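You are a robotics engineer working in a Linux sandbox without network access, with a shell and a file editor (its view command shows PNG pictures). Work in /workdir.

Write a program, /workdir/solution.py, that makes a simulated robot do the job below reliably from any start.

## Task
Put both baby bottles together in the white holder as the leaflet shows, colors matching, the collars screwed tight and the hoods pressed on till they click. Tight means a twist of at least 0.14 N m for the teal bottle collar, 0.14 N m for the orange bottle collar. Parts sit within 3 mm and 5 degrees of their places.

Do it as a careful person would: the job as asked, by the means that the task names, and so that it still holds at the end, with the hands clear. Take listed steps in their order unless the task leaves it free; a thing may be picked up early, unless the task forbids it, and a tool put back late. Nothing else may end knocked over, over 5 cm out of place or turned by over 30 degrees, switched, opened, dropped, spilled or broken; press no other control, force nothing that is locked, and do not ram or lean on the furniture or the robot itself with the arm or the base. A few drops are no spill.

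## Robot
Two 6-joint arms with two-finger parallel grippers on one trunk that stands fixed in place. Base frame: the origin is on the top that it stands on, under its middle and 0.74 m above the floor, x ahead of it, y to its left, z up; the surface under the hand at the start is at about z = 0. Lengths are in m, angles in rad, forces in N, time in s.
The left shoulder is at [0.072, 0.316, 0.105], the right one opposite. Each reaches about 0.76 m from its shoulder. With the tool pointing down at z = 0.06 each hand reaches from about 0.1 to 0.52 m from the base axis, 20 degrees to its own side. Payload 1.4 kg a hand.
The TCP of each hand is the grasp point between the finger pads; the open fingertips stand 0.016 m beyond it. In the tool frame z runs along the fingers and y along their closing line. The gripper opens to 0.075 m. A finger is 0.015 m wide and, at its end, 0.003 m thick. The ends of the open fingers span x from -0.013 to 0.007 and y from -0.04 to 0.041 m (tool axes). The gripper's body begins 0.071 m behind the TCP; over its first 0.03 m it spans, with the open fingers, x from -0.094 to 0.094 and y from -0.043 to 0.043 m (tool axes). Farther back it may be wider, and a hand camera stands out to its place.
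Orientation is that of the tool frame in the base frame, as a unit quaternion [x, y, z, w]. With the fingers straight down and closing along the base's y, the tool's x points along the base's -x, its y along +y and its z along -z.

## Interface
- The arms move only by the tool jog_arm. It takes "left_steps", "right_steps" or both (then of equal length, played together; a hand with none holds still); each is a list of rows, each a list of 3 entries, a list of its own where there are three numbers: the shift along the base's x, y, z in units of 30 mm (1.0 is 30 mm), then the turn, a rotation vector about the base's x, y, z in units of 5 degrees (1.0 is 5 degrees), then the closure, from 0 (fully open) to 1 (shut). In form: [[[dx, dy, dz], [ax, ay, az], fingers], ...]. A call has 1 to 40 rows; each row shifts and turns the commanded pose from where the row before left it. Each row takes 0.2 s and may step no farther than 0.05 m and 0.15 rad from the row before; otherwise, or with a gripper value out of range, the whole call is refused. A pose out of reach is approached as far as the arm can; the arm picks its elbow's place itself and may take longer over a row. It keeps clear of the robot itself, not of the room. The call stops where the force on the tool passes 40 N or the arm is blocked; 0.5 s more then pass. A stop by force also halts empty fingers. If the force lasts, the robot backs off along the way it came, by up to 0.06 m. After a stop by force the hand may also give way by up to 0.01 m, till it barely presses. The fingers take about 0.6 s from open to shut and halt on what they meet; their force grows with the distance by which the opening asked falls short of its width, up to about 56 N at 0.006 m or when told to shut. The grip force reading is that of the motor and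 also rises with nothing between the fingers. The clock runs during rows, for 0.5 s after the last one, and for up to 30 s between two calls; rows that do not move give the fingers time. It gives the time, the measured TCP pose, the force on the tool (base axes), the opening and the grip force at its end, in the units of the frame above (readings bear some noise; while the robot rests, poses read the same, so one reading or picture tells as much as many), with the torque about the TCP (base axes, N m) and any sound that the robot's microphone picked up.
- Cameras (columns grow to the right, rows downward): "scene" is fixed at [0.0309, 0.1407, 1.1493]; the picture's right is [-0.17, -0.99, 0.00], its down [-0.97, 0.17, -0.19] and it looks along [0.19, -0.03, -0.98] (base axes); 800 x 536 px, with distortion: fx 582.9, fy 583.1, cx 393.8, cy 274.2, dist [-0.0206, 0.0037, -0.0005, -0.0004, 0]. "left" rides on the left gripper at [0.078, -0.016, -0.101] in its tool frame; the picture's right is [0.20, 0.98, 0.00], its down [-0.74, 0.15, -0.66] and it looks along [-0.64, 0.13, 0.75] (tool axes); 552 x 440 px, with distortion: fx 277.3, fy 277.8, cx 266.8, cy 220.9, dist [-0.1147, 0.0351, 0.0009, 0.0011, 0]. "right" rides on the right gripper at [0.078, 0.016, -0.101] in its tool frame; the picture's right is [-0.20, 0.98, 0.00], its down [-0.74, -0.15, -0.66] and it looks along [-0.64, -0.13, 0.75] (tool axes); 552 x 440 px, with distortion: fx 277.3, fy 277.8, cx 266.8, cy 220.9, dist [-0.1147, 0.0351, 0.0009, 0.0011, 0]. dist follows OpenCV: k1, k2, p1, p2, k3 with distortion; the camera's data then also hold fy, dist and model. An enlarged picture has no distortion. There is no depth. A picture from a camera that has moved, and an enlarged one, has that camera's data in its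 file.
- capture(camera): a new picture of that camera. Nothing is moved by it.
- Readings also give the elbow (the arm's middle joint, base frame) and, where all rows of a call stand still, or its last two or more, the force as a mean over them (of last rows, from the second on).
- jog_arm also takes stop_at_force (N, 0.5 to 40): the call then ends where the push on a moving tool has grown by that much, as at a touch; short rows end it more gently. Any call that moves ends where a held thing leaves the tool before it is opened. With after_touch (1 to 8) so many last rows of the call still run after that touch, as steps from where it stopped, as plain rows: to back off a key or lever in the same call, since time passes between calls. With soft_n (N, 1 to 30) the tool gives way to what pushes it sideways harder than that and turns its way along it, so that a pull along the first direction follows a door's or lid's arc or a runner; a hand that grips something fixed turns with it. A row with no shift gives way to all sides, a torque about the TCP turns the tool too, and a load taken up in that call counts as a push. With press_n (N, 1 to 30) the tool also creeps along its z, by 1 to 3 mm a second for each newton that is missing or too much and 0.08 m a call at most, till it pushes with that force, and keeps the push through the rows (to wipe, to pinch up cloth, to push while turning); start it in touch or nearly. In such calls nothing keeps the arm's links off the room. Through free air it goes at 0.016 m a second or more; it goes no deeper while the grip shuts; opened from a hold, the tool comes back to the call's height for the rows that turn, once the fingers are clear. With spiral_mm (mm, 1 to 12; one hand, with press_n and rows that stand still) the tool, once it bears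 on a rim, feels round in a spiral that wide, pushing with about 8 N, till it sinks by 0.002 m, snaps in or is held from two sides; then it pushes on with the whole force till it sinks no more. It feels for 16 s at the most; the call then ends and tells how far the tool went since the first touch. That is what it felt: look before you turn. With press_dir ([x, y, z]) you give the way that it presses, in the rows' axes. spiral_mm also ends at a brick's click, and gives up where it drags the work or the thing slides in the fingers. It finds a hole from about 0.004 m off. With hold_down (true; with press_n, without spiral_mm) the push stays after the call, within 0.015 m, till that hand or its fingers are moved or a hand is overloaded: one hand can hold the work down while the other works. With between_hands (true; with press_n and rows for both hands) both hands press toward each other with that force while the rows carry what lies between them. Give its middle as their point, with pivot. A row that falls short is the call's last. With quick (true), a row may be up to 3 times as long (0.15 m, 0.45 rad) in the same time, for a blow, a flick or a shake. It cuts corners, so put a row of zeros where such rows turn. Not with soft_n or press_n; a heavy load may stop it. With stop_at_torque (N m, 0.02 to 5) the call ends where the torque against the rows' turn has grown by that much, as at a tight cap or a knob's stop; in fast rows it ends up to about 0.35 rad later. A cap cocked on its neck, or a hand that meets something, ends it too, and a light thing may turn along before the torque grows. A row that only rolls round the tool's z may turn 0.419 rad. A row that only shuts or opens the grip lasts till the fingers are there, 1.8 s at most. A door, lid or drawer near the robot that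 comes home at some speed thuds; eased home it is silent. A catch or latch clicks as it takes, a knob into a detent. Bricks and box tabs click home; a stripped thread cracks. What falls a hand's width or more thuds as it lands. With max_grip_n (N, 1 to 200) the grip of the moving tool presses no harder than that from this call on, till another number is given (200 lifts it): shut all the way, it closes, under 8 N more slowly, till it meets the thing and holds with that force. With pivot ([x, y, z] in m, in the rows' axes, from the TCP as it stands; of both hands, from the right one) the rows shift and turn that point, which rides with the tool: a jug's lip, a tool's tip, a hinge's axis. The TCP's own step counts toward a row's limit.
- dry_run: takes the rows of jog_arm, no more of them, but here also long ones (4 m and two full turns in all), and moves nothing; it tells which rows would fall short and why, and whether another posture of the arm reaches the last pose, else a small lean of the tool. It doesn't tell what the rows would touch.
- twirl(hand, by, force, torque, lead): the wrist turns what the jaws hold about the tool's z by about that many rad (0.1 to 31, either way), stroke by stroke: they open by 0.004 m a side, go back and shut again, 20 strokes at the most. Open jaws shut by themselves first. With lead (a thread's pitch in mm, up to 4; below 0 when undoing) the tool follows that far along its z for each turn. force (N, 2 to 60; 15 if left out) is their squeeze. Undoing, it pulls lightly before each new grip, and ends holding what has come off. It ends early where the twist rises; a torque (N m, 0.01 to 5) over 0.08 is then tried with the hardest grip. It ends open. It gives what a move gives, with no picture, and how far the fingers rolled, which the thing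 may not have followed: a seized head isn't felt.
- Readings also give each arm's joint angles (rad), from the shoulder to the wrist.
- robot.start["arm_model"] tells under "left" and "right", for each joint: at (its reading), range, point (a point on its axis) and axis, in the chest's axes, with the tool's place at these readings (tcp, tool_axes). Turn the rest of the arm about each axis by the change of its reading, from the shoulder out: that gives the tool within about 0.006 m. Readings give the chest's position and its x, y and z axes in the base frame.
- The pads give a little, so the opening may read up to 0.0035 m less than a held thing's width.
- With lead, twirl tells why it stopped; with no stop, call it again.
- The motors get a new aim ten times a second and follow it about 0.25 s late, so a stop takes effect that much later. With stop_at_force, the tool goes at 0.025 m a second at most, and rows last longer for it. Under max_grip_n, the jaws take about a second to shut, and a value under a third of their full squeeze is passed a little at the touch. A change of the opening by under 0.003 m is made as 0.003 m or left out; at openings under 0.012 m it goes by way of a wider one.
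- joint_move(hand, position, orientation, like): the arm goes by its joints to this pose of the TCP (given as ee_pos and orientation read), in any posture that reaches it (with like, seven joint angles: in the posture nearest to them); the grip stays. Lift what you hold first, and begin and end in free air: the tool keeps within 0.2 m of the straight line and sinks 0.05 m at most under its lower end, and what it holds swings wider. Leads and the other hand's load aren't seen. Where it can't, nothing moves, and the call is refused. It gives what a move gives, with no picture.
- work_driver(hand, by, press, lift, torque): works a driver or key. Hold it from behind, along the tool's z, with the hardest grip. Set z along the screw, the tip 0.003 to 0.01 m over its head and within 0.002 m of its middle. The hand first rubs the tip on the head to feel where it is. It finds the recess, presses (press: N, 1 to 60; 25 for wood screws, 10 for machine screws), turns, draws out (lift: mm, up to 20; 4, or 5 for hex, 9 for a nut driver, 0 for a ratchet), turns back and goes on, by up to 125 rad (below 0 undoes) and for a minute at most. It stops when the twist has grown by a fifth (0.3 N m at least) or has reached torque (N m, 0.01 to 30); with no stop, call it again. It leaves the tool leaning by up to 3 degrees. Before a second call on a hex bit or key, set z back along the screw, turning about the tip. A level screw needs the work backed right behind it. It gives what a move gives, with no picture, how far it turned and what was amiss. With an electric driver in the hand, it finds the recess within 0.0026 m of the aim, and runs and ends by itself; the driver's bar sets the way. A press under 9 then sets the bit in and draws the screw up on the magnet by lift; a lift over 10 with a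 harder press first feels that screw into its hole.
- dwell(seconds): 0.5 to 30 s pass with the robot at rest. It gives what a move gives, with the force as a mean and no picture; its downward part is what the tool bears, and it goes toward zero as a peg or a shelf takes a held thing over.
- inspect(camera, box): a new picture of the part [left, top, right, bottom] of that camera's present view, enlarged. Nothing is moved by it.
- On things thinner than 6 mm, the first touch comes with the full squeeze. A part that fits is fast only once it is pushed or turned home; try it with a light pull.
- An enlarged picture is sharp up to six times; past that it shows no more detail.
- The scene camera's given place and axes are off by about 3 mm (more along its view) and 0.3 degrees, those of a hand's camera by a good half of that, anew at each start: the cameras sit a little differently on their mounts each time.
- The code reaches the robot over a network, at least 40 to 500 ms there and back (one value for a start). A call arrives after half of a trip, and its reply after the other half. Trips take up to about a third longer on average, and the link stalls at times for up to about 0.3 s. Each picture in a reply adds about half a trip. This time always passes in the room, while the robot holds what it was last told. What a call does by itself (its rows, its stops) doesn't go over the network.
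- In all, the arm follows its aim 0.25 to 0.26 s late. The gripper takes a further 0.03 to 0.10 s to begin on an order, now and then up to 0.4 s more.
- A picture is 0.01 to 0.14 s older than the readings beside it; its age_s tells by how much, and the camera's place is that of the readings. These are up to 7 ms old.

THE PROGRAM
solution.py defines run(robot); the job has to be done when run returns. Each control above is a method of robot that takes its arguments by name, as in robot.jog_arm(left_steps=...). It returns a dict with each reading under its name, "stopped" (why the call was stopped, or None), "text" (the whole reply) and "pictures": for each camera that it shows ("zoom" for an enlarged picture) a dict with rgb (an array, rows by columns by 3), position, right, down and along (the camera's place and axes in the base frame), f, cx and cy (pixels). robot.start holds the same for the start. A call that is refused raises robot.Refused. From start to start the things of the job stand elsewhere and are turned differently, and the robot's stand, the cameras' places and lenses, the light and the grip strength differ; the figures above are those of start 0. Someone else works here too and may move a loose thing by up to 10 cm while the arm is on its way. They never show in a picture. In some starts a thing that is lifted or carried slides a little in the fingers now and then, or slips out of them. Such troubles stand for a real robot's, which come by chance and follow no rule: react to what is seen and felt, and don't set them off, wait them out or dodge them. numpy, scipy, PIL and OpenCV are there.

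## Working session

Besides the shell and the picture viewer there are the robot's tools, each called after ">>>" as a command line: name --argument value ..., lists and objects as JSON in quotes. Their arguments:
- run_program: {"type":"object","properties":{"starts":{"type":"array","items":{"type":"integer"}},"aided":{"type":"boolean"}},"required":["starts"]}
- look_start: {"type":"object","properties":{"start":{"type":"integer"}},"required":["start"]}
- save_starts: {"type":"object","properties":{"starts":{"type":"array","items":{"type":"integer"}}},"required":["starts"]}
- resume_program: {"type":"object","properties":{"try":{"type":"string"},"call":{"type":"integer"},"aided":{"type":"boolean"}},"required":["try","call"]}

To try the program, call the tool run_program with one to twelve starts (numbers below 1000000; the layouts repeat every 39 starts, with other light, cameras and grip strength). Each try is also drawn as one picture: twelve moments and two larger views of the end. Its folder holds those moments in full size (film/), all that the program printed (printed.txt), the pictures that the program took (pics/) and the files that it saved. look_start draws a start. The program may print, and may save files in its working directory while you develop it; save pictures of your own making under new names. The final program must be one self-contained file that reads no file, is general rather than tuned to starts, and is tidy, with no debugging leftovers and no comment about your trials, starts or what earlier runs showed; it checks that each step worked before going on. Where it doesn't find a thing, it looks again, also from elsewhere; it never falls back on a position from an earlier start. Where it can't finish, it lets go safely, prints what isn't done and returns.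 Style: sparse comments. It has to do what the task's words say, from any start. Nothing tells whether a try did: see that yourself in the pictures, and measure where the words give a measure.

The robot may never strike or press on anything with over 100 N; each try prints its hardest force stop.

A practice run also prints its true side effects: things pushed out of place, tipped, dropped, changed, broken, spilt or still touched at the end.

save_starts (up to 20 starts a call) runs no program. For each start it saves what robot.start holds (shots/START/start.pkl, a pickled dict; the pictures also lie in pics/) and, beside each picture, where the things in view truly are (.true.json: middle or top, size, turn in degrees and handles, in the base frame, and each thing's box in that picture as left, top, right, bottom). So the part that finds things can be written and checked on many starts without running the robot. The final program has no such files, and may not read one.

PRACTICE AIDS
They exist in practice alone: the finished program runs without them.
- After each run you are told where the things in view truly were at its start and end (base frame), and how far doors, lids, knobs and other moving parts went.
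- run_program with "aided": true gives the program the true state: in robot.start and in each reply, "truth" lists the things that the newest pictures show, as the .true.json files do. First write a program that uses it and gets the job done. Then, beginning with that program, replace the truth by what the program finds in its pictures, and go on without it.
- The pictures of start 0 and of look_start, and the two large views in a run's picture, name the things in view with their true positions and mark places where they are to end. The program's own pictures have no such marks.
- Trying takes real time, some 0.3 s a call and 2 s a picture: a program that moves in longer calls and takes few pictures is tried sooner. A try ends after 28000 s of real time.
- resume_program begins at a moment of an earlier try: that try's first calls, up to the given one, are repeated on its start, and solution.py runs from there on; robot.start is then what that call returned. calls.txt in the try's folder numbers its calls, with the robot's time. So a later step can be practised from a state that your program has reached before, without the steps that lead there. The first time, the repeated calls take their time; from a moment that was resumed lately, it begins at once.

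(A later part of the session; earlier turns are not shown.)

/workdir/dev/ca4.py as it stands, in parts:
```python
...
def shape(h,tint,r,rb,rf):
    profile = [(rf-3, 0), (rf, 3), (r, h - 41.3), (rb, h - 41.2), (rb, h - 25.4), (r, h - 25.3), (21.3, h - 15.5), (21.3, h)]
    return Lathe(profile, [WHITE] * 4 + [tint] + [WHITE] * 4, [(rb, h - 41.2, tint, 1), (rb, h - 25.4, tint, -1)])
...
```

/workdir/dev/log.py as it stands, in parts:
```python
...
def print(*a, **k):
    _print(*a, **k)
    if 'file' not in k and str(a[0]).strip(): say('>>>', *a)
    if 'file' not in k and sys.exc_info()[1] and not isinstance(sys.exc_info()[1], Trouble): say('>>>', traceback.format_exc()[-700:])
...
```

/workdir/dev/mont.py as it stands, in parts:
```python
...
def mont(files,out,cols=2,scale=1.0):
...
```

>>> run_program --starts '[159,160,161,162,163,164,165,166,167,168]'

```text
start 159: the program ran to its end; ended at 1141 s after 614 calls; force stops 0; side effects: none; picture: runs/047_start159/film.png
truly, at the start (base frame, m): bottle holder middle [0.22, -0.226, 0.016], turned -76.0 degrees; tall baby bottle middle [0.308, -0.009, 0.07], turned 55.0 degrees; long vent tube middle [0.536, 0.099, 0.013], turned 78.0 degrees; wide teat middle [0.436, 0.22, 0.019], turned -113.0 degrees; short baby bottle middle [0.208, 0.116, 0.045], turned 113.0 degrees; short vent tube middle [0.039, -0.116, 0.013], turned 15.0 degrees; wide teat middle [0.443, -0.214, 0.019], turned -96.0 degrees; teal bottle collar middle [0.33, -0.561, 0.01], turned -84.0 degrees; teal bottle hood middle [0.409, -0.394, 0.024], turned -11.0 degrees; orange bottle collar middle [0.165, -0.456, 0.01], turned -5.0 degrees; orange bottle hood middle [0.278, -0.438, 0.024], turned -173.0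 degrees; leaflet middle [0.598, -0.2, 0.133], turned -90.0 degrees; drying stand middle [0.41, 0.035, 0.023], turned -90.0 degrees
truly, at the end (base frame, m): bottle holder middle [0.22, -0.226, 0.016], turned -76.0 degrees; tall baby bottle middle [0.208, -0.177, 0.076], turned -78.0 degrees; long vent tube middle [0.208, -0.176, 0.087], turned -88.0 degrees; short baby bottle middle [0.233, -0.275, 0.051], turned -27.0 degrees; short vent tube middle [0.233, -0.275, 0.062], turned 140.0 degrees; teal bottle collar middle [0.208, -0.177, 0.145], turned -176.0 degrees; teal bottle hood middle [0.208, -0.177, 0.17], turned 90.0 degrees; orange bottle collar middle [0.233, -0.275, 0.095], turned 54.0 degrees; orange bottle hood middle [0.233, -0.275, 0.12], turned 137.0 degrees; blue button rim middle [0.245, -0.74, 0.012], turned -90.0 degrees; pink button rim middle [0.315, -0.74, 0.012], turned -90.0 degrees
Both bottles are together.

start 160: the program ran to its end; ended at 1237 s after 664 calls; force stops 0; side effects: none; picture: runs/047_start160/film.png
truly, at the start (base frame, m): bottle holder middle [0.183, -0.102, 0.016], turned -8.0 degrees; tall baby bottle middle [0.364, 0.331, 0.07], turned 124.0 degrees; long vent tube middle [0.379, -0.069, 0.013], turned 63.0 degrees; wide teat middle [0.285, 0.054, 0.019], turned -6.0 degrees; short baby bottle middle [0.165, 0.089, 0.045], turned 66.0 degrees; short vent tube middle [0.207, 0.236, 0.013], turned -40.0 degrees; wide teat middle [0.252, 0.131, 0.019], turned 94.0 degrees; teal bottle collar middle [0.341, -0.266, 0.01], turned 100.0 degrees; teal bottle hood middle [0.428, -0.231, 0.024], turned -33.0 degrees; orange bottle collar middle [0.117, -0.466, 0.01], turned -91.0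 degrees; orange bottle hood middle [0.501, -0.417, 0.024], turned 67.0 degrees; drying stand middle [0.41, 0.135, 0.023], turned -90.0 degrees; leaflet middle [0.593, -0.074, 0.133], turned -89.0 degrees; pink button rim middle [0.315, -0.64, 0.012], turned -90.0 degrees; blue button rim middle [0.245, -0.64, 0.012], turned -90.0 degrees; orange button rim middle [0.385, -0.71, 0.012], turned -90.0 degrees
truly, at the end (base frame, m): bottle holder middle [0.185, -0.112, 0.016], turned -12.0 degrees; tall baby bottle middle [0.135, -0.102, 0.076], turned -77.0 degrees; long vent tube middle [0.134, -0.102, 0.087], turned -47.0 degrees; short baby bottle middle [0.236, -0.124, 0.051], turned -11.0 degrees; short vent tube middle [0.235, -0.123, 0.062], turned -26.0 degrees; teal bottle collar middle [0.135, -0.102, 0.145], turned 21.0 degrees; teal bottle hood middle [0.135, -0.102, 0.17], turned 96.0 degrees; orange bottle collar middle [0.236, -0.124, 0.095], turned -70.0 degrees; orange bottle hood middle [0.236, -0.124, 0.12], turned 145.0 degrees; blue button rim middle [0.245, -0.64, 0.012], turned -90.0 degrees; pink button rim middle [0.315, -0.64, 0.012], turned -90.0 degrees; purple button rim middle [0.245, -0.71, 0.012], turned -90.0 degrees; red button rim middle [0.315, -0.71, 0.012], turned -90.0 degrees; orange button rim middle [0.385, -0.71, 0.012], turned -90.0 degrees
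Trouble: the tall vent does not show in the fingers
Trouble: the orange hood is not where it was
Both bottles are together.

start 161: the program ran to its end; ended at 1005 s after 613 calls; force stops 0; side effects: none; picture: runs/047_start161/film.png
truly, at the start (base frame, m): bottle holder middle [0.18, 0.056, 0.016], turned -152.0 degrees; tall baby bottle middle [0.31, 0.396, 0.07], turned 93.0 degrees; long vent tube middle [0.186, 0.257, 0.013], turned 26.0 degrees; wide teat middle [0.349, 0.074, 0.019], turned -112.0 degrees; short baby bottle middle [0.302, 0.28, 0.045], turned -81.0 degrees; short vent tube middle [0.274, 0.533, 0.013], turned -64.0 degrees; wide teat middle [0.399, -0.101, 0.019], turned -145.0 degrees; teal bottle collar middle [0.317, -0.159, 0.01], turned 85.0 degrees; teal bottle hood middle [0.286, -0.252, 0.024], turned 52.0 degrees; orange bottle collar middle [0.399, -0.015, 0.01], turned -175.0 degrees; orange bottle hood middle [0.413, -0.193, 0.024], turned -92.0 degrees; drying stand middle [0.41, 0.335, 0.023], turned -90.0 degrees; pink button rim middle [0.315, -0.44, 0.012], turned -90.0 degrees; orange button rim middle [0.385, -0.51, 0.012], turned -90.0 degrees; red button rim middle [0.315, -0.51, 0.012], turned -90.0 degrees; leaflet middle [0.598, 0.101, 0.133], turned -91.0 degrees
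truly, at the end (base frame, m): bottle holder middle [0.18, 0.056, 0.016], turned -152.0 degrees; tall baby bottle middle [0.224, 0.081, 0.076], turned -90.0 degrees; long vent tube middle [0.224, 0.08, 0.087], turned -39.0 degrees; short baby bottle middle [0.134, 0.031, 0.051], turned 153.0 degrees; wide teat middle [0.133, 0.032, 0.118], turned -155.0 degrees; teal bottle collar middle [0.224, 0.081, 0.145], turned 81.0 degrees; teal bottle hood middle [0.224, 0.081, 0.17], turned 53.0 degrees; orange bottle collar middle [0.134, 0.031, 0.095], turned 179.0 degrees; orange bottle hood middle [0.134, 0.031, 0.12], turned -60.0 degrees; blue button rim middle [0.245, -0.44, 0.012], turned -90.0 degrees; purple button rim middle [0.245, -0.51, 0.012], turned -90.0 degrees; pink button rim middle [0.315, -0.44, 0.012], turned -90.0 degrees; red button rim middle [0.315, -0.51, 0.012], turned -90.0 degrees; yellow button rim middle [0.245, -0.58, 0.012], turned -90.0 degrees; teal button rim middle [0.315, -0.58, 0.012], turned -90.0 degrees; orange button rim middle [0.385, -0.51, 0.012], turned -90.0 degrees
Both bottles are together.

start 162: the program ran to its end; ended at 1071 s after 608 calls; force stops 0; side effects: none; picture: runs/047_start162/film.png
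truly, at the start (base frame, m): bottle holder middle [0.213, -0.227, 0.016], turned -64.0 degrees; tall baby bottle middle [0.085, 0.143, 0.07], turned 21.0 degrees; long vent tube middle [0.302, 0.371, 0.013], turned 63.0 degrees; wide teat middle [0.526, 0.172, 0.019], turned 65.0 degrees; short baby bottle middle [0.31, 0.08, 0.045], turned 69.0 degrees; short vent tube middle [0.466, 0.037, 0.013], turned -64.0 degrees; wide teat middle [0.162, -0.003, 0.019], turned -62.0 degrees; teal bottle collar middle [0.401, -0.46, 0.01], turned -152.0 degrees; teal bottle hood middle [0.149, -0.447, 0.024], turned -7.0 degrees; orange bottle collar middle [0.362, -0.302, 0.01], turned -69.0 degrees; orange bottle hood middle [0.438, -0.146, 0.024], turned -136.0 degrees; drying stand middle [0.407, 0.124, 0.023], turned -89.0 degrees; leaflet middle [0.602, -0.109, 0.133], turned -88.0 degrees; pink button rim middle [0.315, -0.64, 0.012], turned -90.0 degrees; blue button rim middle [0.245, -0.64, 0.012], turned -90.0 degrees; orange button rim middle [0.385, -0.71, 0.012], turned -90.0 degrees
truly, at the end (base frame, m): bottle holder middle [0.213, -0.227, 0.016], turned -64.0 degrees; tall baby bottle middle [0.19, -0.181, 0.076], turned 155.0 degrees; long vent tube middle [0.19, -0.181, 0.087], turned -143.0 degrees; short baby bottle middle [0.236, -0.274, 0.051], turned -96.0 degrees; short vent tube middle [0.236, -0.274, 0.062], turned 134.0 degrees; teal bottle collar middle [0.19, -0.181, 0.145], turned -158.0 degrees; teal bottle hood middle [0.19, -0.181, 0.17], turned 3.0 degrees; orange bottle collar middle [0.236, -0.274, 0.095], turned -123.0 degrees; orange bottle hood middle [0.236, -0.274, 0.12], turned 174.0 degrees; blue button rim middle [0.245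, -0.64, 0.012], turned -90.0 degrees; purple button rim middle [0.245, -0.71, 0.012], turned -90.0 degrees
Both bottles are together.

start 163: the program ran to its end; ended at 1105 s after 691 calls; force stops 0; side effects: none; picture: runs/047_start163/film.png
truly, at the start (base frame, m): bottle holder middle [0.217, 0.299, 0.016], turned -122.0 degrees; tall baby bottle middle [0.325, 0.535, 0.07], turned 76.0 degrees; long vent tube middle [0.221, 0.538, 0.013], turned -36.0 degrees; wide teat middle [0.385, 0.187, 0.019], turned 145.0 degrees; short baby bottle middle [0.412, 0.307, 0.045], turned 156.0 degrees; short vent tube middle [0.109, 0.665, 0.013], turned 179.0 degrees; wide teat middle [0.356, 0.09, 0.019], turned 81.0 degrees; teal bottle collar middle [0.174, -0.001, 0.01], turned -79.0 degrees; teal bottle hood middle [0.422, -0.043, 0.024], turned 149.0 degrees; orange bottle collar middle [0.233, 0.096, 0.01], turned 32.0 degrees; orange bottle hood middle [0.434, 0.084, 0.024], turned 88.0 degrees; orange button rim middle [0.385, -0.31, 0.012], turned -90.0 degrees; green button rim middle [0.385, -0.38, 0.012], turned -90.0 degrees; red button rim middle [0.315, -0.31, 0.012], turned -90.0 degrees; pink button rim middle [0.315, -0.24, 0.012], turned -90.0 degrees; teal button rim middle [0.315, -0.38, 0.012], turned -90.0 degrees
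truly, at the end (base frame, m): bottle holder middle [0.216, 0.299, 0.016], turned -122.0 degrees; tall baby bottle middle [0.243, 0.342, 0.076], turned -142.0 degrees; long vent tube middle [0.243, 0.341, 0.087], turned 15.0 degrees; wide teat middle [0.187, 0.254, 0.118], turned 82.0 degrees; short baby bottle middle [0.187, 0.254, 0.051], turned 120.0 degrees; short vent tube middle [0.186, 0.254, 0.062], turned 129.0 degrees; wide teat middle [0.243, 0.341, 0.168], turned -99.0 degrees; teal bottle collar middle [0.243, 0.342, 0.145], turned -138.0 degrees; teal bottle hood middle [0.243, 0.342, 0.17], turned 128.0 degrees; orange bottle collar middle [0.187, 0.254, 0.095], turned 19.0 degrees; orange bottle hood middle [0.187, 0.254, 0.12], turned 78.0 degrees; yellow button rim middle [0.245, -0.38, 0.012], turned -90.0 degrees; teal button rim middle [0.315, -0.38, 0.012], turned -90.0 degrees; purple button rim middle [0.245, -0.31, 0.012], turned -90.0 degrees; red button rim middle [0.315, -0.31, 0.012], turned -90.0 degrees; green button rim middle [0.385, -0.38, 0.012], turned -90.0 degrees
Both bottles are together.

start 164: the program ran to its end; ended at 1130 s after 659 calls; force stops 0; side effects: none; picture: runs/047_start164/film.png
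truly, at the start (base frame, m): bottle holder middle [0.301, -0.101, 0.016], turned -86.0 degrees; tall baby bottle middle [0.194, -0.039, 0.07], turned 1.0 degrees; long vent tube middle [0.415, 0.294, 0.016], turned -163.0 degrees; wide teat middle [0.564, 0.173, 0.019], turned 143.0 degrees; short baby bottle middle [0.321, 0.085, 0.045], turned 158.0 degrees; short vent tube middle [0.177, 0.127, 0.013], turned -170.0 degrees; wide teat middle [0.405, -0.067, 0.019], turned -81.0 degrees; teal bottle collar middle [0.431, -0.346, 0.01], turned -178.0 degrees; teal bottle hood middle [0.438, -0.252, 0.024], turned 173.0 degrees; orange bottle collar middle [0.169, -0.283, 0.01], turned -53.0 degrees; orange bottle hood middle [0.159, -0.173, 0.024], turned -114.0 degrees; drying stand middle [0.41, 0.135, 0.023], turned -90.0 degrees; leaflet middle [0.604, -0.1, 0.133], turned -90.0 degrees; pink button rim middle [0.315, -0.64, 0.012], turned -90.0 degrees; orange button rim middle [0.385, -0.71, 0.012], turned -90.0 degrees
truly, at the end (base frame, m): bottle holder middle [0.301, -0.1, 0.016], turned -87.0 degrees; tall baby bottle middle [0.299, -0.047, 0.076], turned -176.0 degrees; long vent tube middle [0.298, -0.046, 0.087], turned -165.0 degrees; short baby bottle middle [0.302, -0.152, 0.051], turned -8.0 degrees; short vent tube middle [0.302, -0.152, 0.062], turned -68.0 degrees; wide teat middle [0.301, -0.152, 0.118], turned -171.0 degrees; teal bottle collar middle [0.299, -0.047, 0.145], turned -5.0 degrees; teal bottle hood middle [0.299, -0.047, 0.17], turned 162.0 degrees; orange bottle collar middle [0.302, -0.152, 0.095], turned 117.0 degrees; orange bottle hood middle [0.302, -0.152, 0.12], turned -55.0 degrees; blue button rim middle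 [0.245, -0.64, 0.012], turned -90.0 degrees; pink button rim middle [0.315, -0.64, 0.012], turned -90.0 degrees; purple button rim middle [0.245, -0.71, 0.012], turned -90.0 degrees; red button rim middle [0.315, -0.71, 0.012], turned -90.0 degrees
Trouble: the teat is not where it was
Both bottles are together.

start 165: the program ran to its end; ended at 904 s after 592 calls; force stops 0; side effects: none; picture: runs/047_start165/film.png
truly, at the start (base frame, m): bottle holder middle [0.302, 0.184, 0.016], turned -93.0 degrees; tall baby bottle middle [0.197, 0.336, 0.07], turned -2.0 degrees; long vent tube middle [0.324, 0.408, 0.013], turned -177.0 degrees; wide teat middle [0.511, 0.429, 0.019], turned 39.0 degrees; short baby bottle middle [0.419, 0.17, 0.045], turned 85.0 degrees; short vent tube middle [0.135, 0.472, 0.013], turned 18.0 degrees; wide teat middle [0.433, 0.079, 0.019], turned -109.0 degrees; teal bottle collar middle [0.333, -0.026, 0.01], turned 32.0 degrees; teal bottle hood middle [0.206, -0.042, 0.024], turned -127.0 degrees; orange bottle collar middle [0.197, 0.121, 0.01], turned -13.0 degrees; orange bottle hood middle [0.492, -0.192, 0.024], turned -112.0 degrees; pink button rim middle [0.315, -0.34, 0.012], turned -90.0 degrees; orange button rim middle [0.385, -0.41, 0.012], turned -90.0 degrees; red button rim middle [0.315, -0.41, 0.012], turned -90.0 degrees; green button rim middle [0.385, -0.48, 0.012], turned -90.0 degrees; teal button rim middle [0.315, -0.48, 0.012], turned -90.0 degrees
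truly, at the end (base frame, m): bottle holder middle [0.302, 0.184, 0.016], turned -93.0 degrees; tall baby bottle middle [0.305, 0.238, 0.076], turned -140.0 degrees; long vent tube middle [0.305, 0.238, 0.087], turned 6.0 degrees; short baby bottle middle [0.299, 0.134, 0.051], turned -155.0 degrees; short vent tube middle [0.3, 0.134, 0.062], turned -104.0 degrees; teal bottle collar middle [0.305, 0.238, 0.145], turned -6.0 degrees; teal bottle hood middle [0.305, 0.238, 0.17], turned -68.0 degrees; orange bottle collar middle [0.299, 0.134, 0.095], turned 149.0 degrees; orange bottle hood middle [0.299, 0.134, 0.12], turned -34.0 degrees; yellow button rim middle [0.245, -0.48, 0.012], turned -90.0 degrees; purple button rim middle [0.245, -0.41, 0.012], turned -90.0 degrees; teal button rim middle [0.315, -0.48, 0.012], turned -90.0 degrees; red button rim middle [0.315, -0.41, 0.012], turned -90.0 degrees; blue button rim middle [0.245, -0.34, 0.012], turned -90.0 degrees; pink button rim middle [0.315, -0.34, 0.012], turned -90.0 degrees; green button rim middle [0.385, -0.48, 0.012], turned -90.0 degrees
Both bottles are together.

start 166: the program ran to its end; ended at 960 s after 619 calls; force stops 0; side effects: none; picture: runs/047_start166/film.png
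truly, at the start (base frame, m): bottle holder middle [0.23, 0.21, 0.016], turned 4.0 degrees; tall baby bottle middle [0.195, 0.316, 0.07], turned 89.0 degrees; long vent tube middle [0.148, 0.635, 0.013], turned -57.0 degrees; wide teat middle [0.158, 0.434, 0.019], turned -164.0 degrees; short baby bottle middle [0.33, 0.409, 0.045], turned 94.0 degrees; short vent tube middle [0.309, 0.587, 0.013], turned -171.0 degrees; wide teat middle [0.426, 0.243, 0.019], turned 149.0 degrees; teal bottle collar middle [0.31, 0.094, 0.01], turned 172.0 degrees; teal bottle hood middle [0.395, 0.157, 0.024], turned -12.0 degrees; orange bottle collar middle [0.179, 0.072, 0.01], turned 138.0 degrees; orange bottle hood middle [0.343, -0.064, 0.024], turned 35.0 degrees; pink button rim middle [0.315, -0.34, 0.012], turned -90.0 degrees; orange button rim middle [0.385, -0.41, 0.012], turned -90.0 degrees; drying stand middle [0.41, 0.435, 0.023], turned -90.0 degrees; red button rim middle [0.315, -0.41, 0.012], turned -90.0 degrees; blue button rim middle [0.245, -0.34, 0.012], turned -90.0 degrees
truly, at the end (base frame, m): bottle holder middle [0.229, 0.21, 0.016], turned 4.0 degrees; tall baby bottle middle [0.177, 0.206, 0.076], turned -167.0 degrees; long vent tube middle [0.176, 0.207, 0.087], turned -28.0 degrees; short baby bottle middle [0.28, 0.215, 0.051], turned -96.0 degrees; short vent tube middle [0.28, 0.215, 0.062], turned -123.0 degrees; teal bottle collar middle [0.177, 0.206, 0.145], turned -29.0 degrees; teal bottle hood middle [0.177, 0.206, 0.17], turned 38.0 degrees; orange bottle collar middle [0.28, 0.215, 0.095], turned 19.0 degrees; orange bottle hood middle [0.28, 0.215, 0.12], turned 58.0 degrees; yellow button rim middle [0.245, -0.48,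 0.012], turned -90.0 degrees; purple button rim middle [0.245, -0.41, 0.012], turned -90.0 degrees; teal button rim middle [0.315, -0.48, 0.012], turned -90.0 degrees; red button rim middle [0.315, -0.41, 0.012], turned -90.0 degrees; blue button rim middle [0.245, -0.34, 0.012], turned -90.0 degrees; pink button rim middle [0.315, -0.34, 0.012], turned -90.0 degrees; drying stand middle [0.41, 0.435, 0.023], turned -90.0 degrees
Both bottles are together.

start 167: the program ran to its end; ended at 1357 s after 663 calls; force stops 0; side effects: none; picture: runs/047_start167/film.png
truly, at the start (base frame, m): bottle holder middle [0.234, 0.12, 0.016], turned 96.0 degrees; tall baby bottle middle [0.195, 0.372, 0.027], turned 170.0 degrees; long vent tube middle [0.403, 0.322, 0.015], turned 137.0 degrees; wide teat middle [0.435, -0.055, 0.019], turned 3.0 degrees; short baby bottle middle [0.528, 0.333, 0.045], turned 81.0 degrees; short vent tube middle [0.261, 0.493, 0.013], turned -39.0 degrees; wide teat middle [0.297, 0.385, 0.019], turned -168.0 degrees; teal bottle collar middle [0.154, -0.323, 0.01], turned 86.0 degrees; teal bottle hood middle [0.143, -0.13, 0.024], turned -34.0 degrees; orange bottle collar middle [0.316, -0.154, 0.01], turned 85.0 degrees; orange bottle hood middle [0.387, -0.294, 0.024], turned 143.0 degrees; pink button rim middle [0.315, -0.49, 0.012], turned -90.0 degrees; blue button rim middle [0.245, -0.49, 0.012], turned -90.0 degrees; orange button rim middle [0.385, -0.56, 0.012], turned -90.0 degrees; red button rim middle [0.315, -0.56, 0.012], turned -90.0 degrees; purple button rim middle [0.245, -0.56, 0.012], turned -90.0 degrees
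truly, at the end (base frame, m): bottle holder middle [0.234, 0.121, 0.016], turned 96.0 degrees; tall baby bottle middle [0.238, 0.07, 0.076], turned -24.0 degrees; long vent tube middle [0.237, 0.07, 0.087], turned -26.0 degrees; short baby bottle middle [0.227, 0.174, 0.051], turned -172.0 degrees; teal bottle collar middle [0.238, 0.07, 0.145], turned 90.0 degrees; teal bottle hood middle [0.238, 0.07, 0.17], turned 17.0 degrees; orange bottle collar middle [0.227, 0.174, 0.095], turned -157.0 degrees; orange bottle hood middle [0.227, 0.174, 0.12], turned -86.0 degrees; blue button rim middle [0.245, -0.49, 0.012], turned -90.0 degrees; pink button rim middle [0.315, -0.49, 0.012], turned -90.0 degrees; purple button rim middle [0.245, -0.56, 0.012], turned -90.0 degrees; red button rim middle [0.315, -0.56, 0.012], turned -90.0 degrees; orange button rim middle [0.385, -0.56, 0.012], turned -90.0 degrees; green button rim middle [0.385, -0.63, 0.012], turned -90.0 degrees; drying stand middle [0.409, 0.253, 0.023], turned -83.0 degrees
Both bottles are together.

start 168: the program ran to its end; ended at 1048 s after 659 calls; force stops 0; side effects: none; picture: runs/047_start168/film.png
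truly, at the start (base frame, m): bottle holder middle [0.309, 0.232, 0.016], turned 90.0 degrees; tall baby bottle middle [0.276, 0.527, 0.07], turned 94.0 degrees; long vent tube middle [0.123, 0.563, 0.013], turned -100.0 degrees; wide teat middle [0.447, 0.366, 0.019], turned -113.0 degrees; short baby bottle middle [0.16, 0.186, 0.045], turned 161.0 degrees; short vent tube middle [0.169, 0.668, 0.013], turned -176.0 degrees; wide teat middle [0.118, 0.437, 0.019], turned 25.0 degrees; teal bottle collar middle [0.239, 0.006, 0.01], turned 52.0 degrees; teal bottle hood middle [0.166, 0.098, 0.024], turned 174.0 degrees; orange bottle collar middle [0.381, -0.061, 0.01], turned 179.0 degrees; orange bottle hood middle [0.437, 0.187, 0.024], turned 3.0 degrees; orange button rim middle [0.385, -0.31, 0.012], turned -90.0 degrees; red button rim middle [0.315, -0.31, 0.012], turned -90.0 degrees; green button rim middle [0.385, -0.38, 0.012], turned -90.0 degrees; pink button rim middle [0.315, -0.24, 0.012], turned -90.0 degrees; teal button rim middle [0.315, -0.38, 0.012], turned -90.0 degrees
truly, at the end (base frame, m): bottle holder middle [0.31, 0.233, 0.016], turned 90.0 degrees; tall baby bottle middle [0.311, 0.182, 0.076], turned 123.0 degrees; long vent tube middle [0.312, 0.182, 0.087], turned 138.0 degrees; short baby bottle middle [0.311, 0.286, 0.051], turned 137.0 degrees; short vent tube middle [0.311, 0.286, 0.062], turned 47.0 degrees; teal bottle collar middle [0.311, 0.182, 0.145], turned 112.0 degrees; teal bottle hood middle [0.311, 0.182, 0.17], turned -96.0 degrees; orange bottle collar middle [0.311, 0.286, 0.095], turned 104.0 degrees; orange bottle hood middle [0.311, 0.286, 0.12], turned -67.0 degrees; yellow button rim middle [0.245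, -0.38, 0.012], turned -90.0 degrees; teal button rim middle [0.315, -0.38, 0.012], turned -90.0 degrees; purple button rim middle [0.245, -0.31, 0.012], turned -90.0 degrees; red button rim middle [0.315, -0.31, 0.012], turned -90.0 degrees; green button rim middle [0.385, -0.38, 0.012], turned -90.0 degrees; orange button rim middle [0.385, -0.31, 0.012], turned -90.0 degrees; blue button rim middle [0.245, -0.24, 0.012], turned -90.0 degrees
Trouble: the arm does not get there
Trouble: the teat slipped out
Both bottles are together.
```

```bash
cd /workdir && cmp solution.py dev/solution_047.py && echo same && wc -l solution.py && ls runs | tail -15 && cat pv && ls runs/047_start160 && ls runs/047_start160/film && cat runs/047_start160/printed.txt
```

```text
same
2229 solution.py
046_start176
046_start179
046_start192
046_start196
046_start197
047_start159
047_start160
047_start161
047_start162
047_start163
047_start164
047_start165
047_start166
047_start167
047_start168
#!/usr/bin/env python
# ./pv RUN cols width first last  -> /tmp/m.png of the program's own pictures
import sys, glob, os, cv2, numpy as np
sys.path.insert(0, 'dev'); from mont import mont
run, cols, w, a, b = sys.argv[1], *map(int, sys.argv[2:6])
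ims = []
for f in sorted(glob.glob(f"runs/{run}/pics/*.png"), key=lambda f: int(os.path.basename(f).split("_")[0])):
    n = int(os.path.basename(f).split('_')[0])
    if a <= n <= b:
        im = cv2.imread(f); k = w / max(im.shape[:2]); im = cv2.resize(im, None, fx=k, fy=k, interpolation=cv2.INTER_AREA)
        cv2.putText(im, str(n), (3, 14), 0, 0.5, (0, 255, 255), 1); ims.append(im)
mont(ims, '/tmp/m.png', cols)
calls.txt
film
film.png
pics
printed.txt
solution.py
00_0s.png
01_39s.png
02_102s.png
03_152s.png
04_219s.png
05_286s.png
06_454s.png
07_624s.png
08_771s.png
09_904s.png
10_1075s.png
11_1237s.png
Trouble: the tall vent does not show in the fingers
Trouble: the orange hood is not where it was
Both bottles are together.
```

```bash
cd /workdir; cat mk; cat dev/last.py
```

```text
#!/bin/sh
cd /workdir; cat src/kin.py src/vis.py src/arm.py src/cal.py src/parts.py src/find.py src/rig.py src/scout.py src/plan.py src/job.py "$@" > solution.py; python -m py_compile solution.py
# python dev/last.py RUN... : the last hand pictures of each run (stack after the vents, teats, collars, hoods) -> /tmp/m.png
import sys,glob,os,cv2
sys.path.insert(0,'dev'); from mont import mont
ims=[]
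for run in sys.argv[2:]:
    F=sorted(glob.glob(f'runs/{run}/pics/*.png'),key=lambda f:int(os.path.basename(f).split('_')[0]))[-int(sys.argv[1]):]
    for f in F:
        im=cv2.imread(f); k=190/max(im.shape[:2]); im=cv2.resize(im,None,fx=k,fy=k,interpolation=cv2.INTER_AREA)
        cv2.putText(im,run[-3:]+':'+os.path.basename(f)[:3],(3,14),0,.45,(0,255,255),1); ims.append(im)
mont(ims,'/tmp/m.png',10)
```

```bash
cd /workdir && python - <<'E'
import sys,glob,cv2
sys.path.insert(0,'dev'); from mont import mont
ims=[]
for s in range(159,169):
    f=glob.glob(f'runs/047_start{s}/film/11_*.png')[0]
    im=cv2.imread(f); print(f,im.shape)
    k=480/max(im.shape[:2]); im=cv2.resize(im,None,fx=k,fy=k,interpolation=cv2.INTER_AREA)
    cv2.putText(im,str(s),(3,18),0,.7,(0,255,255),2); ims.append(im)
mont(ims,'/tmp/end.png',4)
E
for s in 159 160 161 162 163 164 165 166 167 168; do echo == $s; cat runs/047_start$s/printed.txt; done
```

```text
runs/047_start159/film/11_1141s.png (400, 640, 3)
runs/047_start160/film/11_1237s.png (400, 640, 3)
runs/047_start161/film/11_1005s.png (400, 640, 3)
runs/047_start162/film/11_1071s.png (400, 640, 3)
runs/047_start163/film/11_1105s.png (400, 640, 3)
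runs/047_start164/film/11_1130s.png (400, 640, 3)
runs/047_start165/film/11_904s.png (400, 640, 3)
runs/047_start166/film/11_960s.png (400, 640, 3)
runs/047_start167/film/11_1357s.png (400, 640, 3)
runs/047_start168/film/11_1048s.png (400, 640, 3)
== 159
Both bottles are together.
== 160
Trouble: the tall vent does not show in the fingers
Trouble: the orange hood is not where it was
Both bottles are together.
== 161
Both bottles are together.
== 162
Both bottles are together.
== 163
Both bottles are together.
== 164
Trouble: the teat is not where it was
Both bottles are together.
== 165
Both bottles are together.
== 166
Both bottles are together.
== 167
Both bottles are together.
== 168
Trouble: the arm does not get there
Trouble: the teat slipped out
Both bottles are together.
```

View /tmp/end.png

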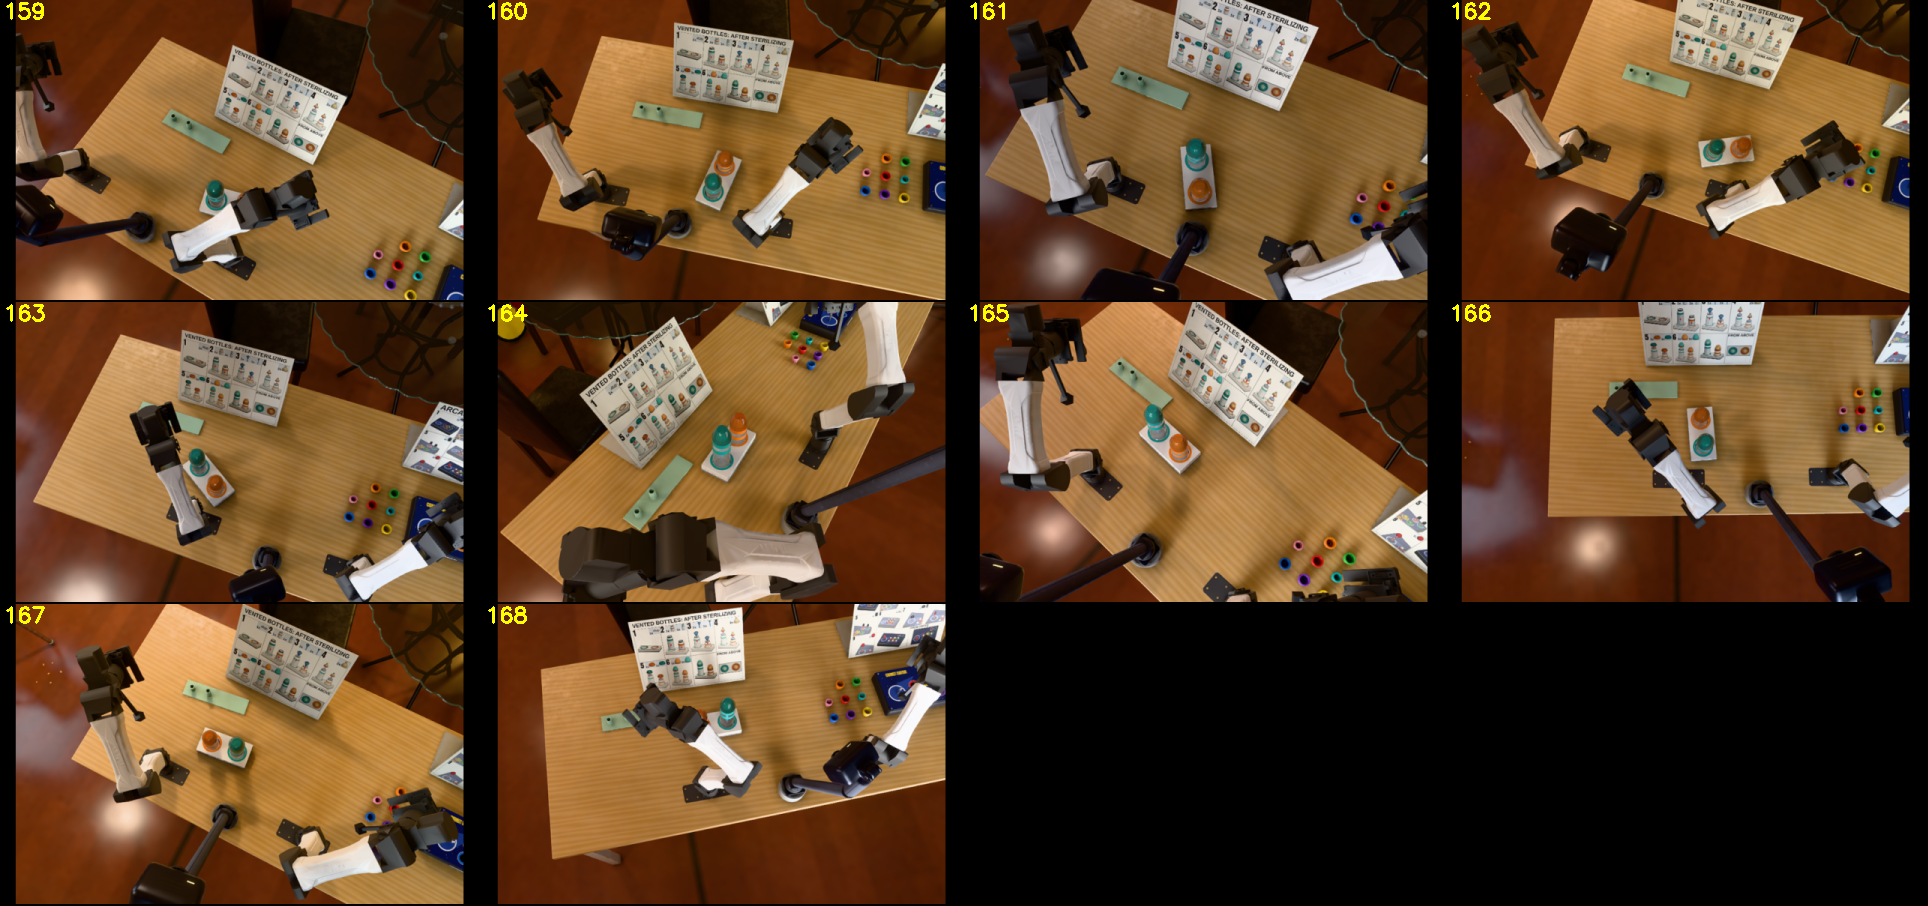

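```bash
cd /workdir && python dev/last.py 40 047_start161 047_start167 && cp /tmp/m.png /tmp/m1.png && python dev/last.py 10 047_start159 047_start168 047_start160 && cp /tmp/m.png /tmp/m2.png; ls runs/047_start160/pics | wc -l; ls runs/047_start168/pics | wc -l; cat pp
```

```text
296
280
#!/bin/sh
awk -v a=$2 -v b=$3 '$1>=a && $1<=b' runs/$1/trace.txt | sed 's/True/Y/; s/False/N/' | grep -v -E "^ *[0-9]+ +[0-9]+ +(stroke|plan|survey)" | cut -c1-${4:-140}; echo
```

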